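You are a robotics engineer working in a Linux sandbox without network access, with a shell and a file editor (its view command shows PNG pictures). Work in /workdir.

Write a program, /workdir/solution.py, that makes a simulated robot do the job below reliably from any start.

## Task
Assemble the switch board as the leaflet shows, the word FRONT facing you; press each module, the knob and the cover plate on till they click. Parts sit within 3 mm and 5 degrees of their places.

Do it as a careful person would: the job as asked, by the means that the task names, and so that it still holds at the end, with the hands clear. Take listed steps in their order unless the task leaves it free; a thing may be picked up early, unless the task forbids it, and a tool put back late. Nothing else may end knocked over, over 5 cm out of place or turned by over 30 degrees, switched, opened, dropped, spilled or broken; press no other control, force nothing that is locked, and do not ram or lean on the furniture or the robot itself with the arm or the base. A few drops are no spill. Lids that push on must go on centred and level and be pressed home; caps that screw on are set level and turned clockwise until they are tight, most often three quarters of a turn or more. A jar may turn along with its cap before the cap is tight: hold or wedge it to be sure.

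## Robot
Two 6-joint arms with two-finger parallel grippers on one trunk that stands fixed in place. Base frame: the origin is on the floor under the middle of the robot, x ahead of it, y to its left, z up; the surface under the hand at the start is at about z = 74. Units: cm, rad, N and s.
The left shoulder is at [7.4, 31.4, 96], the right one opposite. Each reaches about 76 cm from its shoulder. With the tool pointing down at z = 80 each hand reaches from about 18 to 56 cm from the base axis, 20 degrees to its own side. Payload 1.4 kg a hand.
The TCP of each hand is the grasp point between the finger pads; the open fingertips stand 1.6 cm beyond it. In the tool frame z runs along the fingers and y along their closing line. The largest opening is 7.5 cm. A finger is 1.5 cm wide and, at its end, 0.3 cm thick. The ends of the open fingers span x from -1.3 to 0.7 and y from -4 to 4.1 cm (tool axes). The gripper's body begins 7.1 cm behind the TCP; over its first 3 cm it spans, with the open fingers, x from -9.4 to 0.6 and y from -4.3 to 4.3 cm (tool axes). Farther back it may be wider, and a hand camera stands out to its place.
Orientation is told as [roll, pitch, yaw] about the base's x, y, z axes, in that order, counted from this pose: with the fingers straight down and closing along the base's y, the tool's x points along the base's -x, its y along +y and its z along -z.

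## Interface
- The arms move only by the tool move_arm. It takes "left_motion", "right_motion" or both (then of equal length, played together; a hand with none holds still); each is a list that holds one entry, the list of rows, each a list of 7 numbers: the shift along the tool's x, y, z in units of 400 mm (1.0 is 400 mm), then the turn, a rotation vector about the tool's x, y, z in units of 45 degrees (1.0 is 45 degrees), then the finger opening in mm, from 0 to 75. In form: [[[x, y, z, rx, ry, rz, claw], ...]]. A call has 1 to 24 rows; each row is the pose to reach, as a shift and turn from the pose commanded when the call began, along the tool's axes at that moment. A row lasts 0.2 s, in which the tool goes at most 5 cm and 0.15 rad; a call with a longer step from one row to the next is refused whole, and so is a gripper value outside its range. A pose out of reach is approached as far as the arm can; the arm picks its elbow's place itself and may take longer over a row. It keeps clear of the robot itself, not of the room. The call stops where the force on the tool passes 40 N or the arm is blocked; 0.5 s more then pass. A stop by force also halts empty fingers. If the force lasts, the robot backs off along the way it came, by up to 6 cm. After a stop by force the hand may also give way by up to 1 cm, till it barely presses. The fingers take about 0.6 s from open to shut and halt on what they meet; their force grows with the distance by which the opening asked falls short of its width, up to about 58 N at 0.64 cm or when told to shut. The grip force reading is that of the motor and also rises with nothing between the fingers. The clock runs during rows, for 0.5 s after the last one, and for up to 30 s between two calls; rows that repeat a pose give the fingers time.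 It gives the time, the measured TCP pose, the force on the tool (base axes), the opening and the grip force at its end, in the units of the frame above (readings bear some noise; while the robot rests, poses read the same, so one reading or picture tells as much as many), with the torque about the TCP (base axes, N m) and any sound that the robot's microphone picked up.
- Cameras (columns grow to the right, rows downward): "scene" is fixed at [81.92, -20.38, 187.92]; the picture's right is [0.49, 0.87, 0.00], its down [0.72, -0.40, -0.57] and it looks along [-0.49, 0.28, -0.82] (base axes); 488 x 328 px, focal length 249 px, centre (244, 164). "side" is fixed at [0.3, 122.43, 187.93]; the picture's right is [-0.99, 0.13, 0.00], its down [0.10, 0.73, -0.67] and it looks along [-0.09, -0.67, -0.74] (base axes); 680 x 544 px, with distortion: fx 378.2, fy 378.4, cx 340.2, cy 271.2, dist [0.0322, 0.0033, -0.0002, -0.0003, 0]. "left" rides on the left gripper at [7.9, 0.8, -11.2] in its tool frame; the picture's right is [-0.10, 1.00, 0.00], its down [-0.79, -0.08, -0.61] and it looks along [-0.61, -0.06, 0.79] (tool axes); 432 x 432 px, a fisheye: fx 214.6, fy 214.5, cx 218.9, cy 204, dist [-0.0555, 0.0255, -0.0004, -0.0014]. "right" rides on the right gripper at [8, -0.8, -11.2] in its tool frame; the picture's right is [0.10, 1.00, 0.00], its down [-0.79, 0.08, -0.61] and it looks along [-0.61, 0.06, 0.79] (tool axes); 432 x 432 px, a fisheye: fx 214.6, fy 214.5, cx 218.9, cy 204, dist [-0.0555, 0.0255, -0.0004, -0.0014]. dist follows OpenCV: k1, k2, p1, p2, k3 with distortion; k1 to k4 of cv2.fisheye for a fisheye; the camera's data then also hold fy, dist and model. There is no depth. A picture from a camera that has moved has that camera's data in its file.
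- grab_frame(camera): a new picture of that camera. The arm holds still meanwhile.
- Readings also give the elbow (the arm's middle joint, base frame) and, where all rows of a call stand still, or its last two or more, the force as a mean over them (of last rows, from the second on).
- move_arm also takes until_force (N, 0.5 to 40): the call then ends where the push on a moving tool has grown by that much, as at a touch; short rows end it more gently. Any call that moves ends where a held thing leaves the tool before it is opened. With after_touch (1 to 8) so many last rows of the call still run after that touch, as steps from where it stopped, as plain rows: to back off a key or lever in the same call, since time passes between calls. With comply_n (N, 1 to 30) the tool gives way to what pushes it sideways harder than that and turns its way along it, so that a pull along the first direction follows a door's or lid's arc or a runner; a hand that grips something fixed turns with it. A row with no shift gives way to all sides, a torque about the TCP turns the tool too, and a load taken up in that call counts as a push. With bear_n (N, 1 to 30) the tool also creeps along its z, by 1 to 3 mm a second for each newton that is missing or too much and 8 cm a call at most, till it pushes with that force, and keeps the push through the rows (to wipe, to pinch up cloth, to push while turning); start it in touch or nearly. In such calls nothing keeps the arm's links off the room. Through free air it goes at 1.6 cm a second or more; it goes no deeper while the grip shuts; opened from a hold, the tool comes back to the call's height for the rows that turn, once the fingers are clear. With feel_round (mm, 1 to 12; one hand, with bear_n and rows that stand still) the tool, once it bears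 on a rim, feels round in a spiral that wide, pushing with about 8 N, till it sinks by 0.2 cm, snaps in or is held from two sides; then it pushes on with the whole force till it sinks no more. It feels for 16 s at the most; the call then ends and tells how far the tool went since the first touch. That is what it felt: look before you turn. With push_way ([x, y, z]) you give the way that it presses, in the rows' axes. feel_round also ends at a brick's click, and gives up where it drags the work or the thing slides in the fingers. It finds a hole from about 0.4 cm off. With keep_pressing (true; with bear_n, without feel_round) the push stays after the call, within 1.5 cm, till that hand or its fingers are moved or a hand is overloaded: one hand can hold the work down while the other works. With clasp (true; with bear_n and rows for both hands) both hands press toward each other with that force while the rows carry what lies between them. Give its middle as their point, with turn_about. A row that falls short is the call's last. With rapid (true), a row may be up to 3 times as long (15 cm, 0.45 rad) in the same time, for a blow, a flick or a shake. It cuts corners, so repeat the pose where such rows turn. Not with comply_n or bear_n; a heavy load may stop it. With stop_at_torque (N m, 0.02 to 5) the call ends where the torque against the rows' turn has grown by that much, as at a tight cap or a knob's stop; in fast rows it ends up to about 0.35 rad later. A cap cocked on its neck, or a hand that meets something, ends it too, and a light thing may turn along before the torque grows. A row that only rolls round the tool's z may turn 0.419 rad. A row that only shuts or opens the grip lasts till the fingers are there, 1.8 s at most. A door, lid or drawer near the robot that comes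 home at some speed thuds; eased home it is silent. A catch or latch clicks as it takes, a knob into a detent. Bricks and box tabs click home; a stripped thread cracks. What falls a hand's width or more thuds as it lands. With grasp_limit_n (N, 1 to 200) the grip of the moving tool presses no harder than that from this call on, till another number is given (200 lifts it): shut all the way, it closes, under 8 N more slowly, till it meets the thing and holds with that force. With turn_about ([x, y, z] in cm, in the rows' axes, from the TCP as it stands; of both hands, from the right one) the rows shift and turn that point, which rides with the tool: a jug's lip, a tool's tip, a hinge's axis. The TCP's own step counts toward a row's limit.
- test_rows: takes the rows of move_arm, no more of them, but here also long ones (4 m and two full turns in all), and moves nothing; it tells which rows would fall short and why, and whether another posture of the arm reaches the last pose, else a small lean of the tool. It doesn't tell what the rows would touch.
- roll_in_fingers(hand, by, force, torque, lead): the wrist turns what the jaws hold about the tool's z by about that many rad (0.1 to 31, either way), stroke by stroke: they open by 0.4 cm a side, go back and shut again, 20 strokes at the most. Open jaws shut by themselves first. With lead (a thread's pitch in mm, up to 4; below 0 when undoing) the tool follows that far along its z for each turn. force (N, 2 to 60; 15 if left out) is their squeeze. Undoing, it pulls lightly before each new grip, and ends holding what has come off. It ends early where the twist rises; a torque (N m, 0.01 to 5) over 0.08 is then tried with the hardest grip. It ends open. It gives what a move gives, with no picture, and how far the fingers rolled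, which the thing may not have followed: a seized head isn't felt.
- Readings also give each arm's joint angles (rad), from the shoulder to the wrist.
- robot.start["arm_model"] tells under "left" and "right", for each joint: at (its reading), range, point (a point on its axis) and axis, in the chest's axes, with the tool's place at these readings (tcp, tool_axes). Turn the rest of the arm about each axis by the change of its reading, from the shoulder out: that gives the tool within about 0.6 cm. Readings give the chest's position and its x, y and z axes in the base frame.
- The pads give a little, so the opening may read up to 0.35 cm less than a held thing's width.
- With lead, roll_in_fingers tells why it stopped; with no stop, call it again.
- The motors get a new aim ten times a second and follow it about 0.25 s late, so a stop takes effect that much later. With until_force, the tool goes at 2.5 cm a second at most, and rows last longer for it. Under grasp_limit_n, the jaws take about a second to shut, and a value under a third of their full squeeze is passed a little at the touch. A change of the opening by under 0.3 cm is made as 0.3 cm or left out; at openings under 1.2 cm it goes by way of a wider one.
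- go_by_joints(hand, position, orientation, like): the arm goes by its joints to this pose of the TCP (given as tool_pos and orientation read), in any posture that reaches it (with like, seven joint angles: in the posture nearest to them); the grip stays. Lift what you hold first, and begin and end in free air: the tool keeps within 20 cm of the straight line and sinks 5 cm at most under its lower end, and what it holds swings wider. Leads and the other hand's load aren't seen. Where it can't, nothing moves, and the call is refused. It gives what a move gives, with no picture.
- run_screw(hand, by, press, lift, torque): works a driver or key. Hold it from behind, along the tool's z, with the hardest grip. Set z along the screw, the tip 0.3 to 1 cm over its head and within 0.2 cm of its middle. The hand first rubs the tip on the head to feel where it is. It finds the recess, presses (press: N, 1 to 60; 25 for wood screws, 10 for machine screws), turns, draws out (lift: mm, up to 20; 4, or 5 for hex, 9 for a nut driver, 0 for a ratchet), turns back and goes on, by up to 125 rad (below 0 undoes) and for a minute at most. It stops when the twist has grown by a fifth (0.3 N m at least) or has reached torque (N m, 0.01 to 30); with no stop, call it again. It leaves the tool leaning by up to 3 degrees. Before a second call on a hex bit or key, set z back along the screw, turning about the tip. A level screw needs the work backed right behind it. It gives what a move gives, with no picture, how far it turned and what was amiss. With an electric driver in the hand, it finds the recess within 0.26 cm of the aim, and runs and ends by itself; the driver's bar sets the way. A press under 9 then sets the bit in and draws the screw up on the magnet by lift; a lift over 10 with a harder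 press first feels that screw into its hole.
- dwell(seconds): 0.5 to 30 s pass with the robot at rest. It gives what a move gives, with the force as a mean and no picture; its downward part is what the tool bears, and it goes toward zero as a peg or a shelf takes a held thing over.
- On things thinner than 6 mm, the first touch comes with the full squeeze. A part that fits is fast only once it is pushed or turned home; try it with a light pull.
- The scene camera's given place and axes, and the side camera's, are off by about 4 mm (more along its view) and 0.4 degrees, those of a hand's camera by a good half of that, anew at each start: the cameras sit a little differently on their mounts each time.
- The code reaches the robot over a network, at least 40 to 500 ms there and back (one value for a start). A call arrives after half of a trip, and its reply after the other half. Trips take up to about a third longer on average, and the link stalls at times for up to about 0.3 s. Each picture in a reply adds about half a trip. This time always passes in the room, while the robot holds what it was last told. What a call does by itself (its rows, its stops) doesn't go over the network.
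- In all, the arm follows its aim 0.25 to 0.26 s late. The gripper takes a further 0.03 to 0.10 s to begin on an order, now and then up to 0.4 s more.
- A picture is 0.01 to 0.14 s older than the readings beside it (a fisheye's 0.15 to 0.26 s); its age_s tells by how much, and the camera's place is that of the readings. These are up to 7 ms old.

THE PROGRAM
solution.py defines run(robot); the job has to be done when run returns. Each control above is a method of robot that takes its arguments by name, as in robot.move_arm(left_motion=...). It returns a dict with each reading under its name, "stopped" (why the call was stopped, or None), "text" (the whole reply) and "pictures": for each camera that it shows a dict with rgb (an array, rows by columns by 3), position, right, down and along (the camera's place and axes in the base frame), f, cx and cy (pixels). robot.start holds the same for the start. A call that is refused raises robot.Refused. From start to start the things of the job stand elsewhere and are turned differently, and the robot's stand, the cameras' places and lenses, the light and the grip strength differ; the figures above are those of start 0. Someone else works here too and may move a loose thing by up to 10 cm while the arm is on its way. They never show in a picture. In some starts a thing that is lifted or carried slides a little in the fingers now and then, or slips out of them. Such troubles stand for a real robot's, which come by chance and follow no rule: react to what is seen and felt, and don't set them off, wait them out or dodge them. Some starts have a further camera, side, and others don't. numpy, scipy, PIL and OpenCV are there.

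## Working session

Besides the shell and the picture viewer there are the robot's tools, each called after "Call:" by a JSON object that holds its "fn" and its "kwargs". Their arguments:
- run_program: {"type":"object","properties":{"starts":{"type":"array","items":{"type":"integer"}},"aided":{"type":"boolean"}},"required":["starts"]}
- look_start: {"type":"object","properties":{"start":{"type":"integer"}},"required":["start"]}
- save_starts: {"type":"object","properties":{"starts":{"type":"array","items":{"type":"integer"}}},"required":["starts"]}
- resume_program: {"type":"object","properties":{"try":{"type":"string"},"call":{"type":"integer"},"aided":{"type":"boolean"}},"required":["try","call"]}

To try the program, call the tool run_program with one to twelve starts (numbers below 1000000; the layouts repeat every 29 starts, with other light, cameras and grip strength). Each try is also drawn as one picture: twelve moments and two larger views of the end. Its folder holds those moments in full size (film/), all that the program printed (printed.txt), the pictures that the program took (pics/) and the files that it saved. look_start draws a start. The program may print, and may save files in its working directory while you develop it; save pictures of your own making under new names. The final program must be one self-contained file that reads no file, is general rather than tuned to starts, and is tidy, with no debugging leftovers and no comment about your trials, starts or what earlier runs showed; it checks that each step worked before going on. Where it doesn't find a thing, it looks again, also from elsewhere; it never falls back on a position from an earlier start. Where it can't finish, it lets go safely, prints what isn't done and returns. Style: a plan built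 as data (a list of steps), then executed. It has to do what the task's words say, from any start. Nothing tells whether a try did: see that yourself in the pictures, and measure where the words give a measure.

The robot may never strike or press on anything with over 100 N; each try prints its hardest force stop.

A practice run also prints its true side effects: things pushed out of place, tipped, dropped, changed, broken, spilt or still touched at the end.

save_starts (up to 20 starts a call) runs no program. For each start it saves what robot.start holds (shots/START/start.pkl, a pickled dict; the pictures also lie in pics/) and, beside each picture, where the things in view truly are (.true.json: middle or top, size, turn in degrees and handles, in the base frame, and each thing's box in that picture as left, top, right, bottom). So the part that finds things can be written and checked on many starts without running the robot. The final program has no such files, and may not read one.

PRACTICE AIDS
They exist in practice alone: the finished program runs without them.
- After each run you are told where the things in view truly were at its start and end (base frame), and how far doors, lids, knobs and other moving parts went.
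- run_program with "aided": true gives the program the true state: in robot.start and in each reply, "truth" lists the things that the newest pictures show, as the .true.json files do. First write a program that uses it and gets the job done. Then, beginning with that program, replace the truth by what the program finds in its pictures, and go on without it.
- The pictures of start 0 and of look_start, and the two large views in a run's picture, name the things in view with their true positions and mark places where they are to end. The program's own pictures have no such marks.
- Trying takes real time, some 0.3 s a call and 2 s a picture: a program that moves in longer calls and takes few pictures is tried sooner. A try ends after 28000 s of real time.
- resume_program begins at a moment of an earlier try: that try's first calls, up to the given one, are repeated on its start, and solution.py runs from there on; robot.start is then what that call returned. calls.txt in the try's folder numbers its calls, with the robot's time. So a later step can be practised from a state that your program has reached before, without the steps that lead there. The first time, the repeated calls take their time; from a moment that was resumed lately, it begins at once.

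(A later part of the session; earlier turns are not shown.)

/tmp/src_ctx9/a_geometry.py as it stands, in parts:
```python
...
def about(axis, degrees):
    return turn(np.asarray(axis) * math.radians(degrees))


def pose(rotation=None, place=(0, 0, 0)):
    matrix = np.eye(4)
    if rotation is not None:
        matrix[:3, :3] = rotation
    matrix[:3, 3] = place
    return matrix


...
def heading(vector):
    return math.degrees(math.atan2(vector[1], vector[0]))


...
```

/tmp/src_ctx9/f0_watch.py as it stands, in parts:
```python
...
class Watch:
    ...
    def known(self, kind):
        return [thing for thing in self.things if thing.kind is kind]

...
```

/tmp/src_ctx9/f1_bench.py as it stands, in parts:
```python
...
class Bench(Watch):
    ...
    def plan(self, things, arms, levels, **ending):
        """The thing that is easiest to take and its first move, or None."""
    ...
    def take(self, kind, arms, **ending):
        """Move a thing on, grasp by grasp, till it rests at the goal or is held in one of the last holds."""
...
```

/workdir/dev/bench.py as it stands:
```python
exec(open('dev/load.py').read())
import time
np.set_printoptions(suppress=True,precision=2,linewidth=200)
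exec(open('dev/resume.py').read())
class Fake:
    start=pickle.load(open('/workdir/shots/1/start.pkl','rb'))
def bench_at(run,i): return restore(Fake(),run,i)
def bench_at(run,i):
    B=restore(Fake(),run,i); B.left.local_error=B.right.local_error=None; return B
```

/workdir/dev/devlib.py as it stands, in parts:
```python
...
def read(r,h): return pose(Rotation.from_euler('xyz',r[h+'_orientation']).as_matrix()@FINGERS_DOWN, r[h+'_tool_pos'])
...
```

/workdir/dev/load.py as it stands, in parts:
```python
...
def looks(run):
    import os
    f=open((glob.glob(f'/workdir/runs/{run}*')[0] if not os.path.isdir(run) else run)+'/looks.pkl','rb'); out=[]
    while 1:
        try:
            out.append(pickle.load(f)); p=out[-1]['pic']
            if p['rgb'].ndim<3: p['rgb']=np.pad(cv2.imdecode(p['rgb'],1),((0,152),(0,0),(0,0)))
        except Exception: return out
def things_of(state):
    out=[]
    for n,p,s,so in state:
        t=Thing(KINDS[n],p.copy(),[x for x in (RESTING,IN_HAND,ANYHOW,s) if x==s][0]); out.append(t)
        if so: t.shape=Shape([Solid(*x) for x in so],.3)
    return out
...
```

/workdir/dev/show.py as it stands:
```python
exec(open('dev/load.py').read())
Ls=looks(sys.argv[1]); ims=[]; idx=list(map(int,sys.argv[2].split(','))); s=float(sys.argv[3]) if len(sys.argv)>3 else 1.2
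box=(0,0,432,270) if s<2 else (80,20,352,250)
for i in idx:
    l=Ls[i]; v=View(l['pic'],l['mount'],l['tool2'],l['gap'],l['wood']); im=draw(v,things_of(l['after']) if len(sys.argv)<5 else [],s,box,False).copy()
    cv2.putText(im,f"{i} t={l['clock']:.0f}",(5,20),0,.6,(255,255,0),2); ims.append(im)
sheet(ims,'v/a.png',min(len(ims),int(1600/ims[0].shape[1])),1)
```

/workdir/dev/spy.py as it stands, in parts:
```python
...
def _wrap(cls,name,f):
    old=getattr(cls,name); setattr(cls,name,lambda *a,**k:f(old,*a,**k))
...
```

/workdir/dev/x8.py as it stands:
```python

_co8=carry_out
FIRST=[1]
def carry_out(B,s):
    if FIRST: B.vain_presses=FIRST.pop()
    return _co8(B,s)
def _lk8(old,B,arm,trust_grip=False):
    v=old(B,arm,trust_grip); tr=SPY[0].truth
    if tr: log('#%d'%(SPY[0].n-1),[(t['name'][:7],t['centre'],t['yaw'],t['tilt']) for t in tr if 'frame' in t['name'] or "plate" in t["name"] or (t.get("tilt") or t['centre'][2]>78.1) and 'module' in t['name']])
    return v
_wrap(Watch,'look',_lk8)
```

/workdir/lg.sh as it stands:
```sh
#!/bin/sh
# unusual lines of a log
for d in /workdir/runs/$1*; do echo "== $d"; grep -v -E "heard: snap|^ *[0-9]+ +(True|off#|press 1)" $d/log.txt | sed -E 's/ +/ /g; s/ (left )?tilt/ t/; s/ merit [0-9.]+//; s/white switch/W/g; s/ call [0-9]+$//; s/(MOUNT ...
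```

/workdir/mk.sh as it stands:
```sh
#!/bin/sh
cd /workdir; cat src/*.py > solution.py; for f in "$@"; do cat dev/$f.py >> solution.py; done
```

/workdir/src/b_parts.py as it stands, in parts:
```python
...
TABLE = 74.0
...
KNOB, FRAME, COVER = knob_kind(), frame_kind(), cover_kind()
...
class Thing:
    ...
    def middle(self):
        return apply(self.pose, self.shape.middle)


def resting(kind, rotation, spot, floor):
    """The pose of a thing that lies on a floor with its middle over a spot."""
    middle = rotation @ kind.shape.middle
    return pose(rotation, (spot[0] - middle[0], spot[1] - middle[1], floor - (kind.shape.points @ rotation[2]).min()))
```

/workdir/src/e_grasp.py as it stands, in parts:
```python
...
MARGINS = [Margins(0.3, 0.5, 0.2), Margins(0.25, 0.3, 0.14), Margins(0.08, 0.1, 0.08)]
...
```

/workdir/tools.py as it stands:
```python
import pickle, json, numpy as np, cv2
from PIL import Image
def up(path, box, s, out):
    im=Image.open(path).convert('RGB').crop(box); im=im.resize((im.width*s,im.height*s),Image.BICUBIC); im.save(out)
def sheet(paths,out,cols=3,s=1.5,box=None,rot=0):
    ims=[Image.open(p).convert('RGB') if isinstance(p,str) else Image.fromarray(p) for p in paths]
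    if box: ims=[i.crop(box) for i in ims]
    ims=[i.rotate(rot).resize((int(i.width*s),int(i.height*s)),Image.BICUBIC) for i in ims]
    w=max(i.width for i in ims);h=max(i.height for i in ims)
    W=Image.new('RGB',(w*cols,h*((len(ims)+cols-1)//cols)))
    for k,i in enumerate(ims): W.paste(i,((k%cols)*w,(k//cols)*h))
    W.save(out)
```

```bash
cd /workdir; cat src/c2_find.py
```

```text
# ---------------------------------------------------------------- finding things

Search = namedtuple("Search", "kinds paints height cell span step")
SEARCHES = [Search(TRAYS, [TEAL], 0.6, 0.5, 8, 4), Search([FRAME], [CREAM], FRAME_TOP, 0.35, 6, 5),
            Search([COVER], [BROWN], COVER_TOP, 0.35, 6, 4),
            Search(PARTS, [WHITE, RED, GREEN, BLACK, DARK], 1.6, 0.17, 2.4, 15)]
LEAST_SUPPORT = {**dict.fromkeys(PARTS, 0.38), **dict.fromkeys(TRAYS, 0.03), BLANK: 0.24, KNOB: 0.24, COVER: 0.3, FRAME: 0.44}
SEARCH_FOR = {kind: search for search in SEARCHES for kind in search.kinds}
WORK_AREA = np.array([(18, -58), (72, 56)])
HAND_KNOWN = np.eye(6) * 1e-10
WIDE_FIT, CLOSE_FIT = (14, 10, 6, 4, 3, 2.5), (6, 4, 3, 2.5)


def support(view, things, others=()):
    """For each thing: how many points of its edges should show, and how well the picture bears them out."""
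    edges = visible_edges(view, things, others)
    worth = find_edges(view, edges, 2)[1] if len(edges.owner) else []
    counts = np.bincount(edges.owner, minlength=len(things))
    return counts, np.bincount(edges.owner, worth, len(things)) / np.maximum(counts, 1)


def gain(view, thing, others):
    """How much better a thing explains the pixels that it covers than what would be there without it; and their count."""
    outline_pixels = view.pixels(apply(thing.pose, thing.shape.points))
    low, high = np.clip([outline_pixels.min(0) - 1, outline_pixels.max(0) + 2], 0, len(view.free)).astype(int)
    stride = 1 + int((high - low).max() / 70)
    pixels = np.mgrid[low[0]:high[0]:stride, low[1]:high[1]:stride].reshape(2, -1).T
    gains, behind = view.gains(pixels, others)
    distance, _, paint, _ = view.cast([thing], view.rays(pixels))
    shown = np.flatnonzero((distance < behind) & view.shows(pixels))
    return gains[shown, paint[shown]].sum() * stride ** 2, len(shown) * stride ** 2


def rating(view, thing, others):
    """How well a thing fits the picture, and whether that is good enough to believe in it."""
    (total, area), (_, (supported,)) = gain(view, thing, others), support(view, [thing], others)
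    usual = any(rest[2] @ thing.pose[2, :3] > 0.9 for rest in thing.kind.rests[:thing.kind.usual_rests])
    believable = total > 0.6 * area and supported > LEAST_SUPPORT[thing.kind] + (0.07 if usual else 0.12)
    return max(total, 0) * (supported + 0.1) * (1 if usual else 0.75), believable


def bases_under(spot, things):
    """The trays and the frame, as far as they lie under a spot, each under its kind."""
    return {thing.kind: thing for thing in things if thing.kind in (FRAME, *TRAYS) and thing.slack is not IN_HAND and
            np.less(np.abs(apply(inverse(thing.pose), (*spot[:2], thing.pose[2, 3]))[:2]), thing.shape.bounds[1, :2]).all()}


def floor_under(spot, kind, others):
    """The height of what a thing would rest on at a spot."""
    bases = bases_under(spot, others) if kind in FITTED else {}
    if FRAME in bases:
        shape, local = bases[FRAME].shape, apply(inverse(bases[FRAME].pose), (*spot[:2], TABLE))
        near = np.maximum(shape.low - local, local - shape.high)[:, :2].max(1) < 0.3 * kind.shape.radius
        return TABLE + shape.high[near & ~shape.round, 2].max()
    return TABLE + max((TRAY_FLOOR if base is MODULE_TRAY else RAILS for base in bases), default=0)


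def slack_at(thing, others):
    """A thing lies flat, unless it has come to lie on the board."""
    return ANYHOW if thing.kind in FITTED and FRAME in bases_under(thing.middle, others) else RESTING


def ways_of_lying(kind):
    """The rests that differ in look, and for each the turn after which the outline repeats."""
    period = 90 if kind in SQUARE_MODULES else 360 // kind.symmetry
    return [(rest, period if abs(rest[2, 2]) > 0.9 else 360) for rest in kind.rests if rest[2, :2].sum() < 0.1]


def guesses(view, search, models, others, spot):
    """Slide each model over the picture round a spot, in all its ways of lying; the best fits come first."""
    floor = floor_under(spot, models[0].kind, others)
    inner = int(1.25 * max(model.shape.radius for model in models) / search.cell) + 3
    slide = int(search.span / search.cell)
    steps = search.cell * np.arange(-inner - slide, inner + slide + 1)
    grid = np.stack(np.meshgrid(spot[0] + steps, spot[1] + steps, floor + search.height), -1)[:, :, 0]
    gains, distance = view.gains(view.pixels(grid).reshape(-1, 2), others)
    hidden = distance.reshape(grid.shape[:2]) < np.linalg.norm(grid - view.camera[:3, 3], axis=2) - 1.5
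    gains = np.ascontiguousarray(gains.T.reshape(-1, *hidden.shape) * ~hidden)
    rays = unit(apply(inverse(view.camera), grid[slide:-slide, slide:-slide].reshape(-1, 3)))
    found = []
    for model in models:
        for rest, period in ways_of_lying(model.kind):
            for yaw in range(0, period, search.step):
                guess = model.at(resting(model.kind, about(Z, yaw) @ rest, spot, floor))
                _, who, paint, _ = (column.reshape(2 * inner + 1, -1) for column in view.cast([guess], rays))
                totals = sum(cv2.matchTemplate(gains[one], np.float32((paint == one) & (who == 0)), cv2.TM_CCORR)
                             for one in np.unique(paint[who == 0]))
                _, total, _, place = cv2.minMaxLoc(totals)
                guess.pose = shifted(guess.pose, search.cell * (np.r_[place, slide] - slide))
                found.append((total, guess))
    return [guess for _, guess in sorted(found, key=lambda entry: -entry[0])]


def twins(thing):
    """The poses in which a thing looks the same."""
    return spun(thing.pose, 4 if thing.kind is REGULATOR else thing.kind.symmetry)


def alike(a, b):
    """Whether two guesses come to the same thing in much the same pose."""
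    return a.kind is b.kind and any(np.less(apart(twin, b.pose), (1.5, 25)).all() for twin in twins(a))


def mark_contrast(view, thing):
    """How dark the faintest of the marks on a module's face is against its surroundings."""
    marks = (thing.shape.low + thing.shape.high)[2:] * (0.5, 0.5, 0) + HEAD_TOP * Z
    ring = np.array([about(Z, angle) @ X for angle in range(0, 360, 45)])
    inside, around = (sample(view.image, view.pixels(apply(thing.pose, marks[:, None] + radius * ring))).mean(2)
                      for radius in (0.13, 0.7))
    return (1 - inside.min(1) / (1 + np.median(around, axis=1))).min()


def by_its_marks(view, thing):
    """A square module as what its face shows it to be."""
    if thing.kind not in SQUARE_MODULES or thing.pose[2, 2] < 0.9:
        return thing
    variants = [Thing(OUTLET, place) for place in spun(thing.pose, 4)]
    variants.append(max((Thing(REGULATOR, variant.pose) for variant in variants), key=lambda one: one.pose[0, 1]))
    return max(variants, key=lambda variant: mark_contrast(view, variant))


def recognise(view, models, others, spot, tries=8):
    """The thing that lies at a spot, or None."""
    tried, rated = [], []
    for guess in guesses(view, SEARCH_FOR[models[0].kind], models, others, spot):
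        if any(alike(guess, other) for other in tried):
            continue
        tried.append(guess.at(guess.pose))
        guess.pose = resting(guess.kind, guess.pose[:3, :3], guess.middle, floor_under(guess.middle, guess.kind, others))
        guess.slack = slack_at(guess, others)
        fit(view, [guess], HAND_KNOWN, CLOSE_FIT, others)
        rated.append((*rating(view, guess, others), guess))
        if len(tried) == tries:
            break
    _, believable, best = max(rated, key=lambda entry: entry[0])
    return by_its_marks(view, best) if believable else None


def outline_matches(view, floor, cell=0.25):
    """The poses of the cover on a floor in which its outline lies best on the picture's edges, the best first."""
    plate, reach = np.zeros((81, 81), np.float32), cell * np.arange(-120, 121)
    for solid in COVER.shape.solids:
        cv2.rectangle(plate, *(np.rint(np.array([solid.low, solid.high])[:, :2] / cell).astype(int) + 40), 1, -1)
    marks = np.subtract(*np.abs(np.gradient(plate)))
    middle, found = view.on_level(view.centre - (0, 70), floor), []
    for yaw in range(0, 180, 3):
        plane = pose(about(Z, yaw), middle)
        pixels = view.pixels(apply(plane, np.stack(np.meshgrid(reach, reach, COVER_TOP), -1)[:, :, 0]))
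        slopes = [np.linalg.norm(slope, axis=2) for slope in np.gradient(np.log(sample(view.image, pixels) + 6), axis=(0, 1))]
        across = (slopes[0] - slopes[1]) / (slopes[0] + slopes[1] + 0.04) * view.shows(pixels)
        _, total, _, place = cv2.minMaxLoc(cv2.matchTemplate(across, marks, cv2.TM_CCORR))
        found.append((total, plane @ pose(None, (*reach[np.add(place, 40)], 0))))
    return [place for _, place in sorted(found, key=lambda entry: -entry[0])]


def by_outline(view, others):
    """The cover, which has nearly the table's colour, found by its outline alone; or None."""
    tries = []
    for floor in TABLE + np.array([0, RAILS, FRAME_TOP + 0.6]):
        for place in outline_matches(view, floor)[:3]:
            guess = Thing(COVER, place, TUMBLED)
            fit(view, [guess], HAND_KNOWN, WIDE_FIT[1:], others)
            (count,), (supported,) = support(view, [guess], others)
            borne = abs(guess.pose[2, 3] - floor_under(guess.middle, COVER, others) - 0.4) < 1.3
            tries.append((math.sqrt(count) * supported * view.overlooks(guess) * (1 if borne else 0.7), guess))
    merit, best = max(tries, key=lambda entry: entry[0])
    if merit < 5.8:
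        return None
    flat = resting(COVER, about(Z, heading(best.pose[:3, 0])), best.middle, floor_under(best.middle, COVER, others))
    lies_flat = np.less(apart(flat, best.pose), (0.6, 4)).all()
    return Thing(COVER, flat, slack_at(best, others)) if lies_flat else Thing(COVER, best.pose, ANYHOW)


def odd_spots(view, search, things):
    """Where the picture has patches of the sought paints that the things don't account for; large ones first."""
    pixels = np.mgrid[0:view.free.shape[1]:2, 0:GRIPPER_ROW:2].T
    gains, distance = (column.reshape(*pixels.shape[:2], -1) for column in view.gains(pixels.reshape(-1, 2), things))
    descent = view.rays(pixels) @ view.camera[2, :3]
    behind = view.camera[2, 3] + np.minimum(distance, 1e3) * descent[..., None]
    places = view.on_level(pixels, np.clip(behind, TABLE, TABLE + FRAME_TOP) + search.height)
    distance = np.linalg.norm(places - view.camera[:3, 3], axis=2)
    odd = (gains[..., search.paints].max(2) > 2) & (distance < SIGHT)
    odd &= (places[..., :2] > WORK_AREA[0]).all(2) & (places[..., :2] < WORK_AREA[1]).all(2)
    odd = cv2.morphologyEx(odd.astype(np.uint8), cv2.MORPH_OPEN, np.ones((3, 3), np.uint8))
    areas, points = (2 * distance[odd > 0] / view.focus[0]) ** 2, places[odd > 0]
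    spots, radius = [], search.kinds[0].shape.radius
    while len(points):
        centres = points[::1 + len(points) // 400]
        near = np.linalg.norm(centres[:, None] - points, axis=2) < 0.75 * radius
        best = near[(near @ areas).argmax()]
        if areas[best].sum() < 0.25 * radius ** 2:
            break
        spots.append(np.average(points[best], 0, areas[best]))
        left = np.linalg.norm(points - spots[-1], axis=1) > radius
        areas, points = areas[left], points[left]
    return spots


def align(view, things, others, hand_spread, wide):
    """Fit the hand and the things to a picture; where that fails from afar, start anew from other poses of the hand.

    Things that the picture doesn't bear out stay as they were and are returned, with the hand's new spread."""
    tool, poses, tries = view.tool, [thing.pose for thing in things], []
    reaches = WIDE_FIT if wide else CLOSE_FIT

    def start_from(change):
        view.tool = nudged(tool, change)
        for thing, place in zip(things, poses):
            thing.pose = view.tool @ inverse(tool) @ place if thing.slack is IN_HAND else place

    for shift in (0 * X, X, -X, Y, -Y) if wide else (0 * X,):
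        change = np.r_[1.6 * shift, 0 * Z]
        start_from(change)
        spread = fit(view, things, hand_spread, reaches, others)
        counts, supports = support(view, things, others)
        weak = np.array([supported < LEAST_SUPPORT[thing.kind] and thing.slack is not IN_HAND
                         for thing, supported in zip(things, supports)])
        if not weak.any() and not tries:
            return [], spread
        tries.append((counts @ supports * (0.7 if tries else 1), change, weak))
        if counts @ weak < 0.4 * counts.sum():
            break
    _, change, weak = max(tries, key=lambda entry: entry[0])
    doubted, trusted = ([thing for thing, bad in zip(things, weak) if bad == which] for which in (True, False))
    start_from(change)
    return doubted, fit(view, trusted, hand_spread, reaches, [*others, *doubted]) if trusted else hand_spread
```

```bash
cd /workdir; cat dev/load.py; grep -n -E "MOUNT|TROUBLE" runs/049_start302/log.txt | tail -12 | cut -c1-170; grep -n "MOUNT" runs/049_start308/log.txt | tail -3| cut -c1-170; python3 - <<'E'
import pickle
for run,idx in (('049_start302',range(168,180)),('049_start308',range(160,175))):
    f=open(f'/workdir/runs/{run}/looks.pkl','rb'); L=[]
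    try:
        while True: L.append(pickle.load(f))
    except EOFError: pass
    print(run,[(i,L[i]['call']) for i in idx if i<len(L)])
E
```

```text
import glob
for f in sorted(glob.glob('/workdir/src/*.py'))+['/workdir/dev/devlib.py']: exec(compile(open(f).read(),f,'exec'))
import sys; sys.path.insert(0,'/workdir')
from tools import sheet
KINDS={k.name:k for k in NAMES.values()}
def looks(run):
    import os
    f=open((glob.glob(f'/workdir/runs/{run}*')[0] if not os.path.isdir(run) else run)+'/looks.pkl','rb'); out=[]
    while 1:
        try:
            out.append(pickle.load(f)); p=out[-1]['pic']
            if p['rgb'].ndim<3: p['rgb']=np.pad(cv2.imdecode(p['rgb'],1),((0,152),(0,0),(0,0)))
        except Exception: return out
def things_of(state):
    out=[]
    for n,p,s,so in state:
        t=Thing(KINDS[n],p.copy(),[x for x in (RESTING,IN_HAND,ANYHOW,s) if x==s][0]); out.append(t)
        if so: t.shape=Shape([Solid(*x) for x in so],.3)
    return out
def six(M): return np.r_[M[:3,3],np.degrees(turn_vector(M[:3,:3]))]
def info(v,t,o):
    g,a=gain(v,t,o); return '%s@%s up%s sup %.2f gain %.2f area %d share %.2f rating %.0f'%(t.kind.name,t.middle.round(1),t.pose[2,:3].round(1),support(v,[t],o)[1][0],g/max(a,1),a,v.share_in_sight(t),rating(v,t,o)[0])
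def view_of(l,key='tool2'): return View(l['pic'],l['mount'],l[key],l['gap'],l['wood'])
52: 596 MOUNT white switch [ 0.12 -0.13  1.29 -0.07 -0.1  -0.02] board [ 31.49   6.68 -89.79] #87 call 267
62: 713 MOUNT fan regulator [ 0.05 -0.01  0.68  0.13 -0.11  0.06] board [ 31.46   6.61 -89.89] #107 call 326
68: 767 MOUNT pilot light [-0.02 -0.1   1.36  0.05 -0.07  0.33] board [ 31.51   6.57 -90.07] #116 call 355
78: 900 MOUNT red switch [ 0.04 -0.07  1.33 -0.09 -0.03  0.2 ] board [ 31.49   6.54 -89.96] #137 call 418
86: 998 MOUNT outlet [-0.11 -0.13  0.63 -0.71  0.25  0.09] board [ 31.39   6.58 -89.96] #152 call 467
96:1121 MOUNT white switch [ 0.02 -0.06  1.41  0.1  -0.05  0.11] board [ 31.46   6.45 -89.76] #174 call 531
97:1149 TROUBLE there is no way to take the blank
99:1178 TROUBLE there is no way to take the blank
101:1206 TROUBLE there is no way to take the blank
103:1234 TROUBLE there is no way to take the blank
105:1261 TROUBLE there is no way to take the blank
107:1287 TROUBLE there is no way to take the blank
77: 724 MOUNT white switch [ 0.1  -0.03  1.33  0.65  0.48 -0.24] board [ 31.31   6.47 -89.91] #136 call 422
87: 834 MOUNT blank [ 0.1  -0.03  1.43  0.23  0.22 -0.45] board [ 31.27   6.42 -89.86] #157 call 486
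95: 919 MOUNT knob [-0.04  0.04  0.47  0.37 -0.22 -0.17] board [ 31.21   6.5  -90.09] #173 call 535
049_start302 [(168, 509), (169, 512), (170, 514), (171, 516), (172, 518), (173, 521), (174, 532), (175, 535), (176, 537), (177, 539), (178, 541), (179, 543)]
049_start308 [(160, 493), (161, 495), (162, 498), (163, 501), (164, 506), (165, 508), (166, 510), (167, 512), (168, 515), (169, 518), (170, 520), (171, 522), (172, 524), (173, 536), (174, 540)]
```

```bash
cd /workdir; sed -i 's/^FIRST=\[1\]/FIRST=[]/' dev/x8.py; echo "049_start302 175 10-12 0:0:-9" > dev/which; ./mk.sh spy resume x3
```

```text
(no output)
```

Call:
{"fn": "resume_program", "kwargs": {"try": "049_start302", "call": 535}}

```text
start 302: the program ran to its end; ended at 1507 s after 168 calls; force stops 0; side effects: none; picture: runs/052_start302/film.png
truly, at the start (base frame, cm): switch board frame middle [52.6, -2.8, 76.0], turned -90.0 degrees; white switch module middle [52.8, 24.8, 76.1], turned -90.0 degrees; white switch module middle [42.7, 30.9, 75.5], turned -6.0 degrees; black blank module middle [34.2, 34.6, 75.0], turned -136.0 degrees; white switch module middle [45.9, 18.2, 75.5], turned 56.0 degrees; fan regulator module middle [61.6, 30.9, 76.5], turned -157.0 degrees; green pilot light module middle [44.6, 12.8, 76.0], turned -90.0 degrees; red switch module middle [54.1, 17.5, 75.5], turned -38.0 degrees; three-pin outlet module middle [62.3, 23.6, 76.0], turned 101.0 degrees; white switch module middle [43.1, 24.0, 75.5], turned 127.0 degrees; black blank module middle [54.9, 33.0, 75.4], turned 80.0 degrees; round fan knob middle [62.5, 15.2, 75.2], turned 24.0 degrees; brown cover plate middle [52.2, -27.7, 76.6], turned -90.0 degrees; module tray middle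 [52.8, 21.8, 74.7], turned -90.0 degrees; cover tray middle [52.2, -27.7, 75.1], turned -90.0 degrees
truly, at the end (base frame, cm): switch board frame middle [31.3, 6.7, 76.0], turned -90.0 degrees; white switch module middle [35.1, 12.3, 77.6], turned 90.0 degrees; white switch module middle [35.2, 5.6, 77.6], turned 90.0 degrees; black blank module middle [27.5, 1.1, 77.5], turned 91.0 degrees; white switch module middle [35.2, 10.1, 77.6], turned 90.0 degrees; fan regulator module middle [35.2, 2.2, 78.0], turned 90.0 degrees; green pilot light module middle [27.4, 12.3, 77.5], turned -90.0 degrees; red switch module middle [27.4, 10.1, 77.6], turned 90.0 degrees; three-pin outlet module middle [27.5, 6.7, 77.5], turned -89.0 degrees; white switch module middle [27.5, 3.3, 77.5], turned 90.0 degrees; black blank module middle [35.2, 7.8, 77.5], turned 90.0 degrees; round fan knob middle [35.2, 2.2, 80.0], turned -35.0 degrees; brown cover plate middle [31.3, 6.7, 78.4], turned -89.0 degrees; cover tray middle [52.2, -27.7, 75.1], turned -90.0 degrees; yellow t-shirt middle [40.4, 71.7, 76.8], its own corners (two of the hem, then the upper outer ends) [[38.1, 66.6, 74.1], [32.6, 76.8, 74.2], [32.2, 76.1, 74.2], [45.1, 69.3, 74.1]], the middle of its top edge [46.2, 76.5, 74.5], 19% lying open; module tray middle [52.6, 21.8, 74.7], turned -90.0 degrees
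```

```bash
cd /workdir; ./lg.sh 052_start302 '.' 170 | head -30; cat > dev/x9.py <<'E'

_co9=carry_out
ONCE=[1]
def carry_out(B,s):
    if s.kind is KNOB and ONCE:
        ONCE.pop()
        B.take(KNOB,[B.left],goal=resting(KNOB,about(Z,180)@about(Y,75),(33,30),TABLE))
        log('KNOB is',[(t.middle,t.pose[2,:3]) for t in B.known(KNOB)])
    return _co9(B,s)
def _lk9(old,B,arm,trust_grip=False):
    v=old(B,arm,trust_grip); tr=SPY[0].truth
    if tr: log('#%d'%(SPY[0].n-1),[(t['centre'],t['yaw'],t['tilt']) for t in tr if 'knob' in t['name']],[(t.middle.round(1),t.pose[2,:3].round(1)) for t in B.known(KNOB)])
    return v
_wrap(Watch,'look',_lk9)
E
python3 - <<'E'
exec(open('/workdir/dev/bench.py').read())
L=looks('049_start308'); print([(i,L[i]['call']) for i in range(156,160)])
B=bench_at('049_start308',157); t=B.known(KNOB)[0]
for yaw in range(0,360,45):
    p=B.plan([t],[B.left],MARGINS,goal=resting(KNOB,about(Z,yaw)@about(Y,75),(33,30),TABLE)); print(yaw,p and p[1].target[2,2])
E
```

```text
== /workdir/runs/052_start302
 0 pick? blank [39. 37.1 75.5] up [-0. -0. -1.] t -0 w 4.5 open 6.7 [31.82 30. ] #0
1180 pick? blank [31.9 30.1 75.6] up [-0. 0. -1.] t 30 w 4.5 open 6.7 [30.98 31.39] #6
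1220 pick? blank [32. 30.1 75.4] up [-1. 0. -0.2] t 5 w 4.5 open 6.7 [31.12 28.6 ] #12
1226 False [4.41, 6.71] 
1226 pick? blank [31.6 30.7 75. ] up [-1. 0. 0.1] t 30 w 4.5 open 6.7 [31.82 30. ] #13
1258 pick? blank [32.1 30.3 75.6] up [-0. -0. 1.] t 0 w 4.5 open 6.7 last #19
1319 MOUNT blank  [ 31.41 6.41 -89.39] #27
1319 RESULT None
1319 pick? knob [62.8 15.1 75.2] up [ 0. -0. 1.] t -30 w 2.7 open 4.9 [31.9 30. ] #28
1355 pick? knob [32.2 30.1 74.9] up [-0. 0. 1.] t 0 w 2.7 open 4.9 last #35
1409 MOUNT knob  [ 31.42 6.46 -89.59] #43
1409 RESULT None
1409 pick? cover [ 52.4 -28.4 76.6] up [ 0. -0. 1.] right t -0 w 2.96 open 5.2 last #44
1498 MOUNT cover  [ 31.73 6.58 -90.64] #53
1498 RESULT None
[(156, 475), (157, 487), (158, 489), (159, 491)]
0 0.25881904510252074
45 0.25881904510252074
90 0.25881904510252074
135 0.25881904510252074
180 None
225 0.25881904510252074
270 0.25881904510252074
315 0.25881904510252074
```

```bash
cd /workdir; sed -i 's/about(Z,180)@about(Y,75)/about(Z,45)@about(Y,75)/' dev/x9.py; echo "049_start308 157 11-11 0:0:-9" > dev/which; ./mk.sh spy resume x3 x9
```

```text
(no output)
```

Call:
{"fn": "resume_program", "kwargs": {"try": "049_start308", "call": 487, "aided": true}}

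```text
start 308: the program ran to its end; ended at 1044 s after 110 calls; force stops 0; side effects: none; picture: runs/053_start308/film.png
truly, at the start (base frame, cm): switch board frame middle [56.6, -4.7, 76.0], turned 7.0 degrees; white switch module middle [52.8, 24.8, 76.1], turned -90.0 degrees; white switch module middle [44.3, 30.0, 75.5], turned 146.0 degrees; black blank module middle [44.6, 18.8, 76.0], turned -90.0 degrees; white switch module middle [52.8, 12.8, 76.1], turned -90.0 degrees; fan regulator module middle [61.0, 29.8, 76.5], turned -90.0 degrees; green pilot light module middle [45.5, 13.6, 75.4], turned 104.0 degrees; red switch module middle [52.8, 18.8, 76.1], turned -90.0 degrees; three-pin outlet module middle [59.6, 22.7, 76.0], turned -100.0 degrees; white switch module middle [44.6, 24.8, 76.1], turned -90.0 degrees; black blank module middle [55.6, 31.0, 75.4], turned 22.0 degrees; round fan knob middle [62.2, 12.1, 75.2], turned -60.0 degrees; brown cover plate middle [52.1, -31.3, 76.6], turned -87.0 degrees; yellow t-shirt middle [40.4, 71.7, 76.8], its own corners (two of the hem, then the upper outer ends) [[38.1, 66.6, 74.1], [32.6, 76.8, 74.2], [32.2, 76.1, 74.2], [45.1, 69.3, 74.1]], the middle of its top edge [46.2, 76.5, 74.5], 19% lying open; cover tray middle [52.1, -31.3, 75.1], turned -87.0 degrees; module tray middle [52.8, 21.8, 74.7], turned -90.0 degrees
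truly, at the end (base frame, cm): switch board frame middle [30.9, 7.0, 76.0], turned -90.0 degrees; white switch module middle [34.7, 5.9, 77.6], turned -90.0 degrees; white switch module middle [27.0, 3.6, 77.5], turned 90.0 degrees; black blank module middle [34.7, 8.1, 77.5], turned -90.0 degrees; white switch module middle [34.8, 10.4, 77.6], turned -91.0 degrees; fan regulator module middle [34.7, 2.5, 78.0], turned 90.0 degrees; green pilot light module middle [27.0, 12.6, 77.5], turned 90.0 degrees; red switch module middle [27.0, 10.4, 77.6], turned -90.0 degrees; three-pin outlet module middle [27.0, 7.0, 77.5], turned -90.0 degrees; white switch module middle [34.7, 12.6, 77.5], turned -90.0 degrees; black blank module middle [27.0, 1.4, 77.5], turned 90.0 degrees; round fan knob middle [34.7, 2.5, 80.0], turned -179.0 degrees; brown cover plate middle [52.1, -31.3, 76.6], turned -87.0 degrees; cover tray middle [52.1, -31.3, 75.1], turned -87.0 degrees; yellow t-shirt middle [40.4, 71.7, 76.8], its own corners (two of the hem, then the upper outer ends) [[38.1, 66.6, 74.1], [32.6, 76.8, 74.2], [32.2, 76.1, 74.2], [45.1, 69.3, 74.1]], the middle of its top edge [46.2, 76.5, 74.5], 19% lying open; module tray middle [53.4, 20.9, 74.7], turned -90.0 degrees
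```

```bash
cd /workdir; ./lg.sh 053 '.' 200 | head -70
```

```text
== /workdir/runs/053_start308
 0 pick? knob [63.1 11.6 75.2] up [ 0. -0. 1.] t -40 w 2.7 open 4.9 [32.42 29.42] #0
 842 #0 [([62.2, 12.1, 75.2], -60.0, 0)] [(array([63.1, 11.9, 75.2]), array([ 0., -0., 1.]))]
 844 #1 [([62.2, 12.1, 75.2], -60.0, 0)] [(array([62.9, 11.9, 75.3]), array([0., 0., 1.]))]
 846 #2 [([62.2, 12.1, 75.2], -60.0, 0)] [(array([62.9, 11.9, 75.2]), array([0., 0., 1.]))]
 850 #3 [([62.0, 12.2, 79.6], -61.0, 0)] [(array([62.6, 12. , 79.7]), array([0., 0., 1.]))]
 856 #4 [([32.9, 30.1, 78.7], -37.0, 75)] [(array([33.2, 30.1, 79. ]), array([-0.9, -0. , 0.4]))]
 864 #5 [([33.2, 29.9, 75.4], -44.0, 90)] [(array([33.6, 30. , 75.5]), array([-1. , -0. , 0.3]))]
 864 KNOB is [(array([33.57, 29.98, 75.52]), array([-0.97, -0. , 0.26]))]
 864 pick? knob [33.6 30. 75.5] up [-1. -0. 0.3] t 20 w 2.7 open 4.9 [32.62 29.75] #6
 866 #6 [([33.2, 29.9, 75.4], -44.0, 90)] [(array([33.5, 29.8, 75.5]), array([-1. , -0. , 0.3]))]
 866 False [2.58, 4.89] 
 866 pick? knob [33.3 29.9 75.3] up [-1. -0. 0.] t 25 w 2.7 open 4.9 [32.72 30.25] #7
 869 #7 [([33.2, 29.9, 75.4], -44.0, 90)] [(array([33.3, 29.9, 75.3]), array([-1., 0., 0.]))]
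 869 False [2.58, 4.89] 
 869 pick? knob [33.3 29.8 75.3] up [-1. -0. -0.] t -35 w 2.7 open 4.9 [32.86 29.71] #8
 873 #8 [([33.2, 29.9, 75.4], -44.0, 90)] [(array([33.6, 29.9, 75.3]), array([-1., 0., -0.]))]
 873 False [2.58, 4.89] 
 873 pick? knob [33.6 30. 75.3] up [-1. 0. -0.] t 25 w 2.7 open 4.9 [33.07 30.25] #9
 878 #9 [([33.2, 29.9, 75.4], -44.0, 90)] [(array([33.6, 29.7, 75.3]), array([-1., 0., 0.]))]
 878 False [2.58, 4.89] 
 878 pick? knob [33.3 29.9 75.3] up [-1. -0. -0.] t -35 w 2.7 open 4.9 [32.86 29.71] #10
 883 #10 [([33.2, 29.9, 75.4], -44.0, 90)] [(array([33.6, 30. , 75.3]), array([-1., -0., -0.]))]
 883 False [2.58, 4.89] 
 883 pick? knob [33.6 30. 75.3] up [-1. 0. -0.] t 25 w 2.7 open 4.9 [33.02 30.25] #11
 888 #11 [([33.2, 29.9, 75.4], -44.0, 90)] [(array([33.3, 30. , 75.3]), array([-1., -0., 0.]))]
 888 False [2.58, 4.89] 
 888 pick? knob [33.4 29.9 75.3] up [-1. -0. -0.] t -35 w 2.7 open 4.9 [32.92 29.71] #12
 892 #12 [([33.2, 29.9, 75.4], -44.0, 90)] [(array([33.7, 29.9, 75.3]), array([-1., -0., -0.]))]
 892 False [2.58, 4.89] 
 892 pick? knob [33.7 30. 75.3] up [-1. 0. -0.] t 25 w 2.7 open 4.9 [33.05 30.25] #13
 897 #13 [([33.2, 29.9, 75.4], -44.0, 90)] [(array([33.6, 29.7, 75.3]), array([-1., 0., 0.]))]
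 897 False [2.58, 4.89] 
 897 TROUBLE the knob could not be got hold of
 897 RECOVER #14
 900 #14 [([33.2, 29.9, 75.4], -44.0, 90)] [(array([33.4, 29.9, 75.3]), array([-1., -0., -0.]))]
 900 pick? knob [33.4 29.9 75.3] up [-1. -0. -0.] t -35 w 2.7 open 4.9 [32.88 29.71] #15
 904 #15 [([33.2, 29.9, 75.4], -44.0, 90)] [(array([33.6, 29.9, 75.3]), array([-1., -0., -0.]))]
 904 False [2.58, 4.89] 
 904 pick? knob [33.6 30. 75.3] up [-1. 0. -0.] t 25 w 2.7 open 4.9 [33.03 30.25] #16
 909 #16 [([33.2, 29.9, 75.4], -44.0, 90)] [(array([33.3, 30. , 75.3]), array([-1., -0., 0.]))]
 909 False [2.58, 4.89] 
 909 pick? knob [33.3 29.9 75.3] up [-1. -0. -0.] t -35 w 2.7 open 4.9 [32.91 29.71] #17
 914 #17 [([33.2, 29.9, 75.4], -44.0, 90)] [(array([33.6, 29.9, 75.3]), array([-1., -0., -0.]))]
 914 False [2.58, 4.89] 
 914 pick? knob [33.6 30. 75.3] up [-1. 0. -0.] t 25 w 2.7 open 4.9 [33.03 30.25] #18
 918 #18 [([33.2, 29.9, 75.4], -44.0, 90)] [(array([33.3, 30. , 75.3]), array([-1., 0., 0.]))]
 918 False [2.58, 4.89] 
 918 pick? knob [33.4 29.9 75.3] up [-1. -0. -0.] t -35 w 2.7 open 4.9 [32.88 29.71] #19
 923 #19 [([33.2, 29.9, 75.4], -44.0, 90)] [(array([33.6, 29.9, 75.3]), array([-1., -0., -0.]))]
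 923 False [2.58, 4.89] 
 923 pick? knob [33.6 30. 75.3] up [-1. 0. -0.] t 25 w 2.7 open 4.9 [33.04 30.25] #20
 928 #20 [([33.2, 29.9, 75.4], -44.0, 90)] [(array([33.6, 29.7, 75.3]), array([-1., -0., 0.]))]
 928 False [2.58, 4.89] 
 928 pick? knob [33.3 29.9 75.3] up [-1. -0. -0.] t -35 w 2.7 open 4.9 [32.86 29.71] #21
 933 #21 [([33.2, 29.9, 75.4], -44.0, 90)] [(array([33.6, 30. , 75.3]), array([-1., -0., -0.]))]
 933 False [2.58, 4.89] 
 933 pick? knob [33.6 30. 75.3] up [-1. 0. -0.] t 25 w 2.7 open 4.9 [33.01 30.25] #22
 937 #22 [([33.2, 29.9, 75.4], -44.0, 90)] [(array([33.3, 30. , 75.3]), array([-1., -0., 0.]))]
 937 False [2.58, 4.89] 
 937 TROUBLE the knob could not be got hold of
 937 RECOVER #23
 940 #23 [([33.2, 29.9, 75.4], -44.0, 90)] [(array([33.4, 29.8, 75.3]), array([-1., -0., -0.]))]
 940 pick? knob [33.4 29.8 75.3] up [-1. -0. -0.] t -35 w 2.7 open 4.9 [32.85 29.71] #24
 945 #24 [([33.2, 29.9, 75.4], -44.0, 90)] [(array([33.7, 29.9, 75.3]), array([-1., -0., -0.]))]
 945 False [2.58, 4.89] 
 945 pick? knob [33.6 29.9 75.3] up [-1. 0. -0.] t 25 w 2.7 open 4.9 [33.03 30.25] #25
 949 #25 [([33.2, 29.9, 75.4], -44.0, 90)] [(array([33.7, 29.7, 75.3]), array([-1., 0., 0.]))]
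 949 False [2.58, 4.89] 
 949 pick? knob [33.6 29.7 75.3] up [-1. 0. -0.] t -35 w 2.7 open 4.9 [32.84 29.71] #26
```

```bash
cd /workdir; ./lg.sh 053 '.' 170 | tail -42; python3 - <<'E'
exec(open('/workdir/dev/load.py').read())
np.set_printoptions(suppress=True,precision=2,linewidth=200)
L=looks('053')
for i in range(5,14):
    t=[t for t in things_of(L[i]['after']) if t.kind is KNOB][0]
    print(i,t.middle,'axis',t.pose[:3,2],heading(t.pose[:3,2]))
E
python3 dev/show.py 053 6,7,8,9 1.6
```

```text
 928 #20 [([33.2, 29.9, 75.4], -44.0, 90)] [(array([33.6, 29.7, 75.3]), array([-1., -0., 0.]))]
 928 False [2.58, 4.89] 
 928 pick? knob [33.3 29.9 75.3] up [-1. -0. -0.] t -35 w 2.7 open 4.9 [32.86 29.71] #21
 933 #21 [([33.2, 29.9, 75.4], -44.0, 90)] [(array([33.6, 30. , 75.3]), array([-1., -0., -0.]))]
 933 False [2.58, 4.89] 
 933 pick? knob [33.6 30. 75.3] up [-1. 0. -0.] t 25 w 2.7 open 4.9 [33.01 30.25] #22
 937 #22 [([33.2, 29.9, 75.4], -44.0, 90)] [(array([33.3, 30. , 75.3]), array([-1., -0., 0.]))]
 937 False [2.58, 4.89] 
 937 TROUBLE the knob could not be got hold of
 937 RECOVER #23
 940 #23 [([33.2, 29.9, 75.4], -44.0, 90)] [(array([33.4, 29.8, 75.3]), array([-1., -0., -0.]))]
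 940 pick? knob [33.4 29.8 75.3] up [-1. -0. -0.] t -35 w 2.7 open 4.9 [32.85 29.71] #24
 945 #24 [([33.2, 29.9, 75.4], -44.0, 90)] [(array([33.7, 29.9, 75.3]), array([-1., -0., -0.]))]
 945 False [2.58, 4.89] 
 945 pick? knob [33.6 29.9 75.3] up [-1. 0. -0.] t 25 w 2.7 open 4.9 [33.03 30.25] #25
 949 #25 [([33.2, 29.9, 75.4], -44.0, 90)] [(array([33.7, 29.7, 75.3]), array([-1., 0., 0.]))]
 949 False [2.58, 4.89] 
 949 pick? knob [33.6 29.7 75.3] up [-1. 0. -0.] t -35 w 2.7 open 4.9 [32.84 29.71] #26
 954 #26 [([33.2, 29.9, 75.4], -44.0, 90)] [(array([33.6, 29.9, 75.4]), array([-1., 0., -0.]))]
 954 False [2.58, 4.89] 
 954 pick? knob [33.6 29.9 75.3] up [-1. 0. -0.] t 25 w 2.7 open 4.9 [33.1 30.25] #27
 959 #27 [([33.2, 29.9, 75.4], -44.0, 90)] [(array([33.3, 29.9, 75.3]), array([-1., -0., 0.]))]
 961 #28 [([33.2, 29.9, 75.4], -44.0, 90)] [(array([33.3, 29.9, 75.3]), array([-1., -0., 0.]))]
 963 #29 [([33.2, 29.9, 75.4], -44.0, 90)] [(array([33.3, 29.9, 75.3]), array([-1., -0., 0.]))]
 967 #30 [([32.9, 30.1, 80.1], -46.0, 90)] [(array([33.2, 30. , 79.8]), array([-1., 0., 0.]))]
 975 #31 [([32.7, 30.6, 78.5], -120.0, 21)] [(array([33.2, 30. , 78.5]), array([-0.3, -0. , 0.9]))]
 983 #32 [([33.2, 30.4, 74.8], -118.0, 0)] [(array([33.2, 30.3, 75.3]), array([-0.3, 0. , 0.9]))]
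 983 pick? knob [33.2 30.3 75.3] up [-0.3 0. 0.9] t 20 w 2.7 open 4.9 last #33
 988 #33 [([33.2, 30.4, 74.8], -118.0, 0)] [(array([33.3, 30.5, 75.3]), array([-0.3, 0. , 0.9]))]
 988 False [2.58, 4.89] 
 988 pick? knob [33.4 30.2 74.9] up [0. 0. 1.] t -0 w 2.7 open 4.9 last #34
 992 #34 [([33.2, 30.4, 74.8], -118.0, 0)] [(array([33.6, 30.3, 74.9]), array([0., 0., 1.]))]
 994 #35 [([33.2, 30.4, 74.8], -118.0, 0)] [(array([33.5, 30.3, 74.9]), array([0., 0., 1.]))]
 996 #36 [([33.2, 30.4, 74.8], -118.0, 0)] [(array([33.6, 30.3, 74.9]), array([-0., 0., 1.]))]
1001 #37 [([33.1, 30.4, 79.6], -118.0, 0)] [(array([33.4, 30.3, 79.7]), array([0., 0., 1.]))]
1005 #38 [([34.7, 2.8, 83.0], -178.0, 0)] [(array([35.1, 2.3, 83. ]), array([ 0., -0., 1.]))]
1008 #39 [([34.5, 2.5, 81.2], -179.0, 1)] [(array([34.9, 2.1, 81.2]), array([ 0., -0., 1.]))]
1012 #40 [([34.7, 2.4, 81.4], -179.0, 1)] [(array([35.1, 2. , 81.5]), array([0., 0., 1.]))]
1016 #41 [([34.7, 2.4, 80.4], -179.0, 1)] [(array([35.2, 2. , 80.4]), array([0., 0., 1.]))]
1037 MOUNT knob  [ 31.24 6.48 -90.12] #42
1037 #42 [([34.7, 2.5, 80.0], -179.0, 0)] []
1037 RESULT None
5 [33.57 29.98 75.52] axis [0.65 0.72 0.26] 47.84482436441145
6 [33.51 29.83 75.53] axis [0.65 0.71 0.26] 47.7393671764471
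7 [33.27 29.93 75.35] axis [0.72 0.7  0.  ] 44.33405321985287
8 [33.65 29.94 75.35] axis [-0.67 -0.74 -0.  ] -132.2570499595649
9 [33.65 29.69 75.35] axis [0.68 0.73 0.  ] 46.967010398945284
10 [33.64 29.96 75.35] axis [-0.69 -0.73 -0.  ] -133.42361063349432
11 [33.33 29.96 75.35] axis [0.68 0.73 0.  ] 46.87990995432004
12 [33.66 29.95 75.35] axis [-0.68 -0.74 -0.  ] -132.62036965226054
13 [33.63 29.68 75.35] axis [0.68 0.73 0.  ] 47.21549002996982
```

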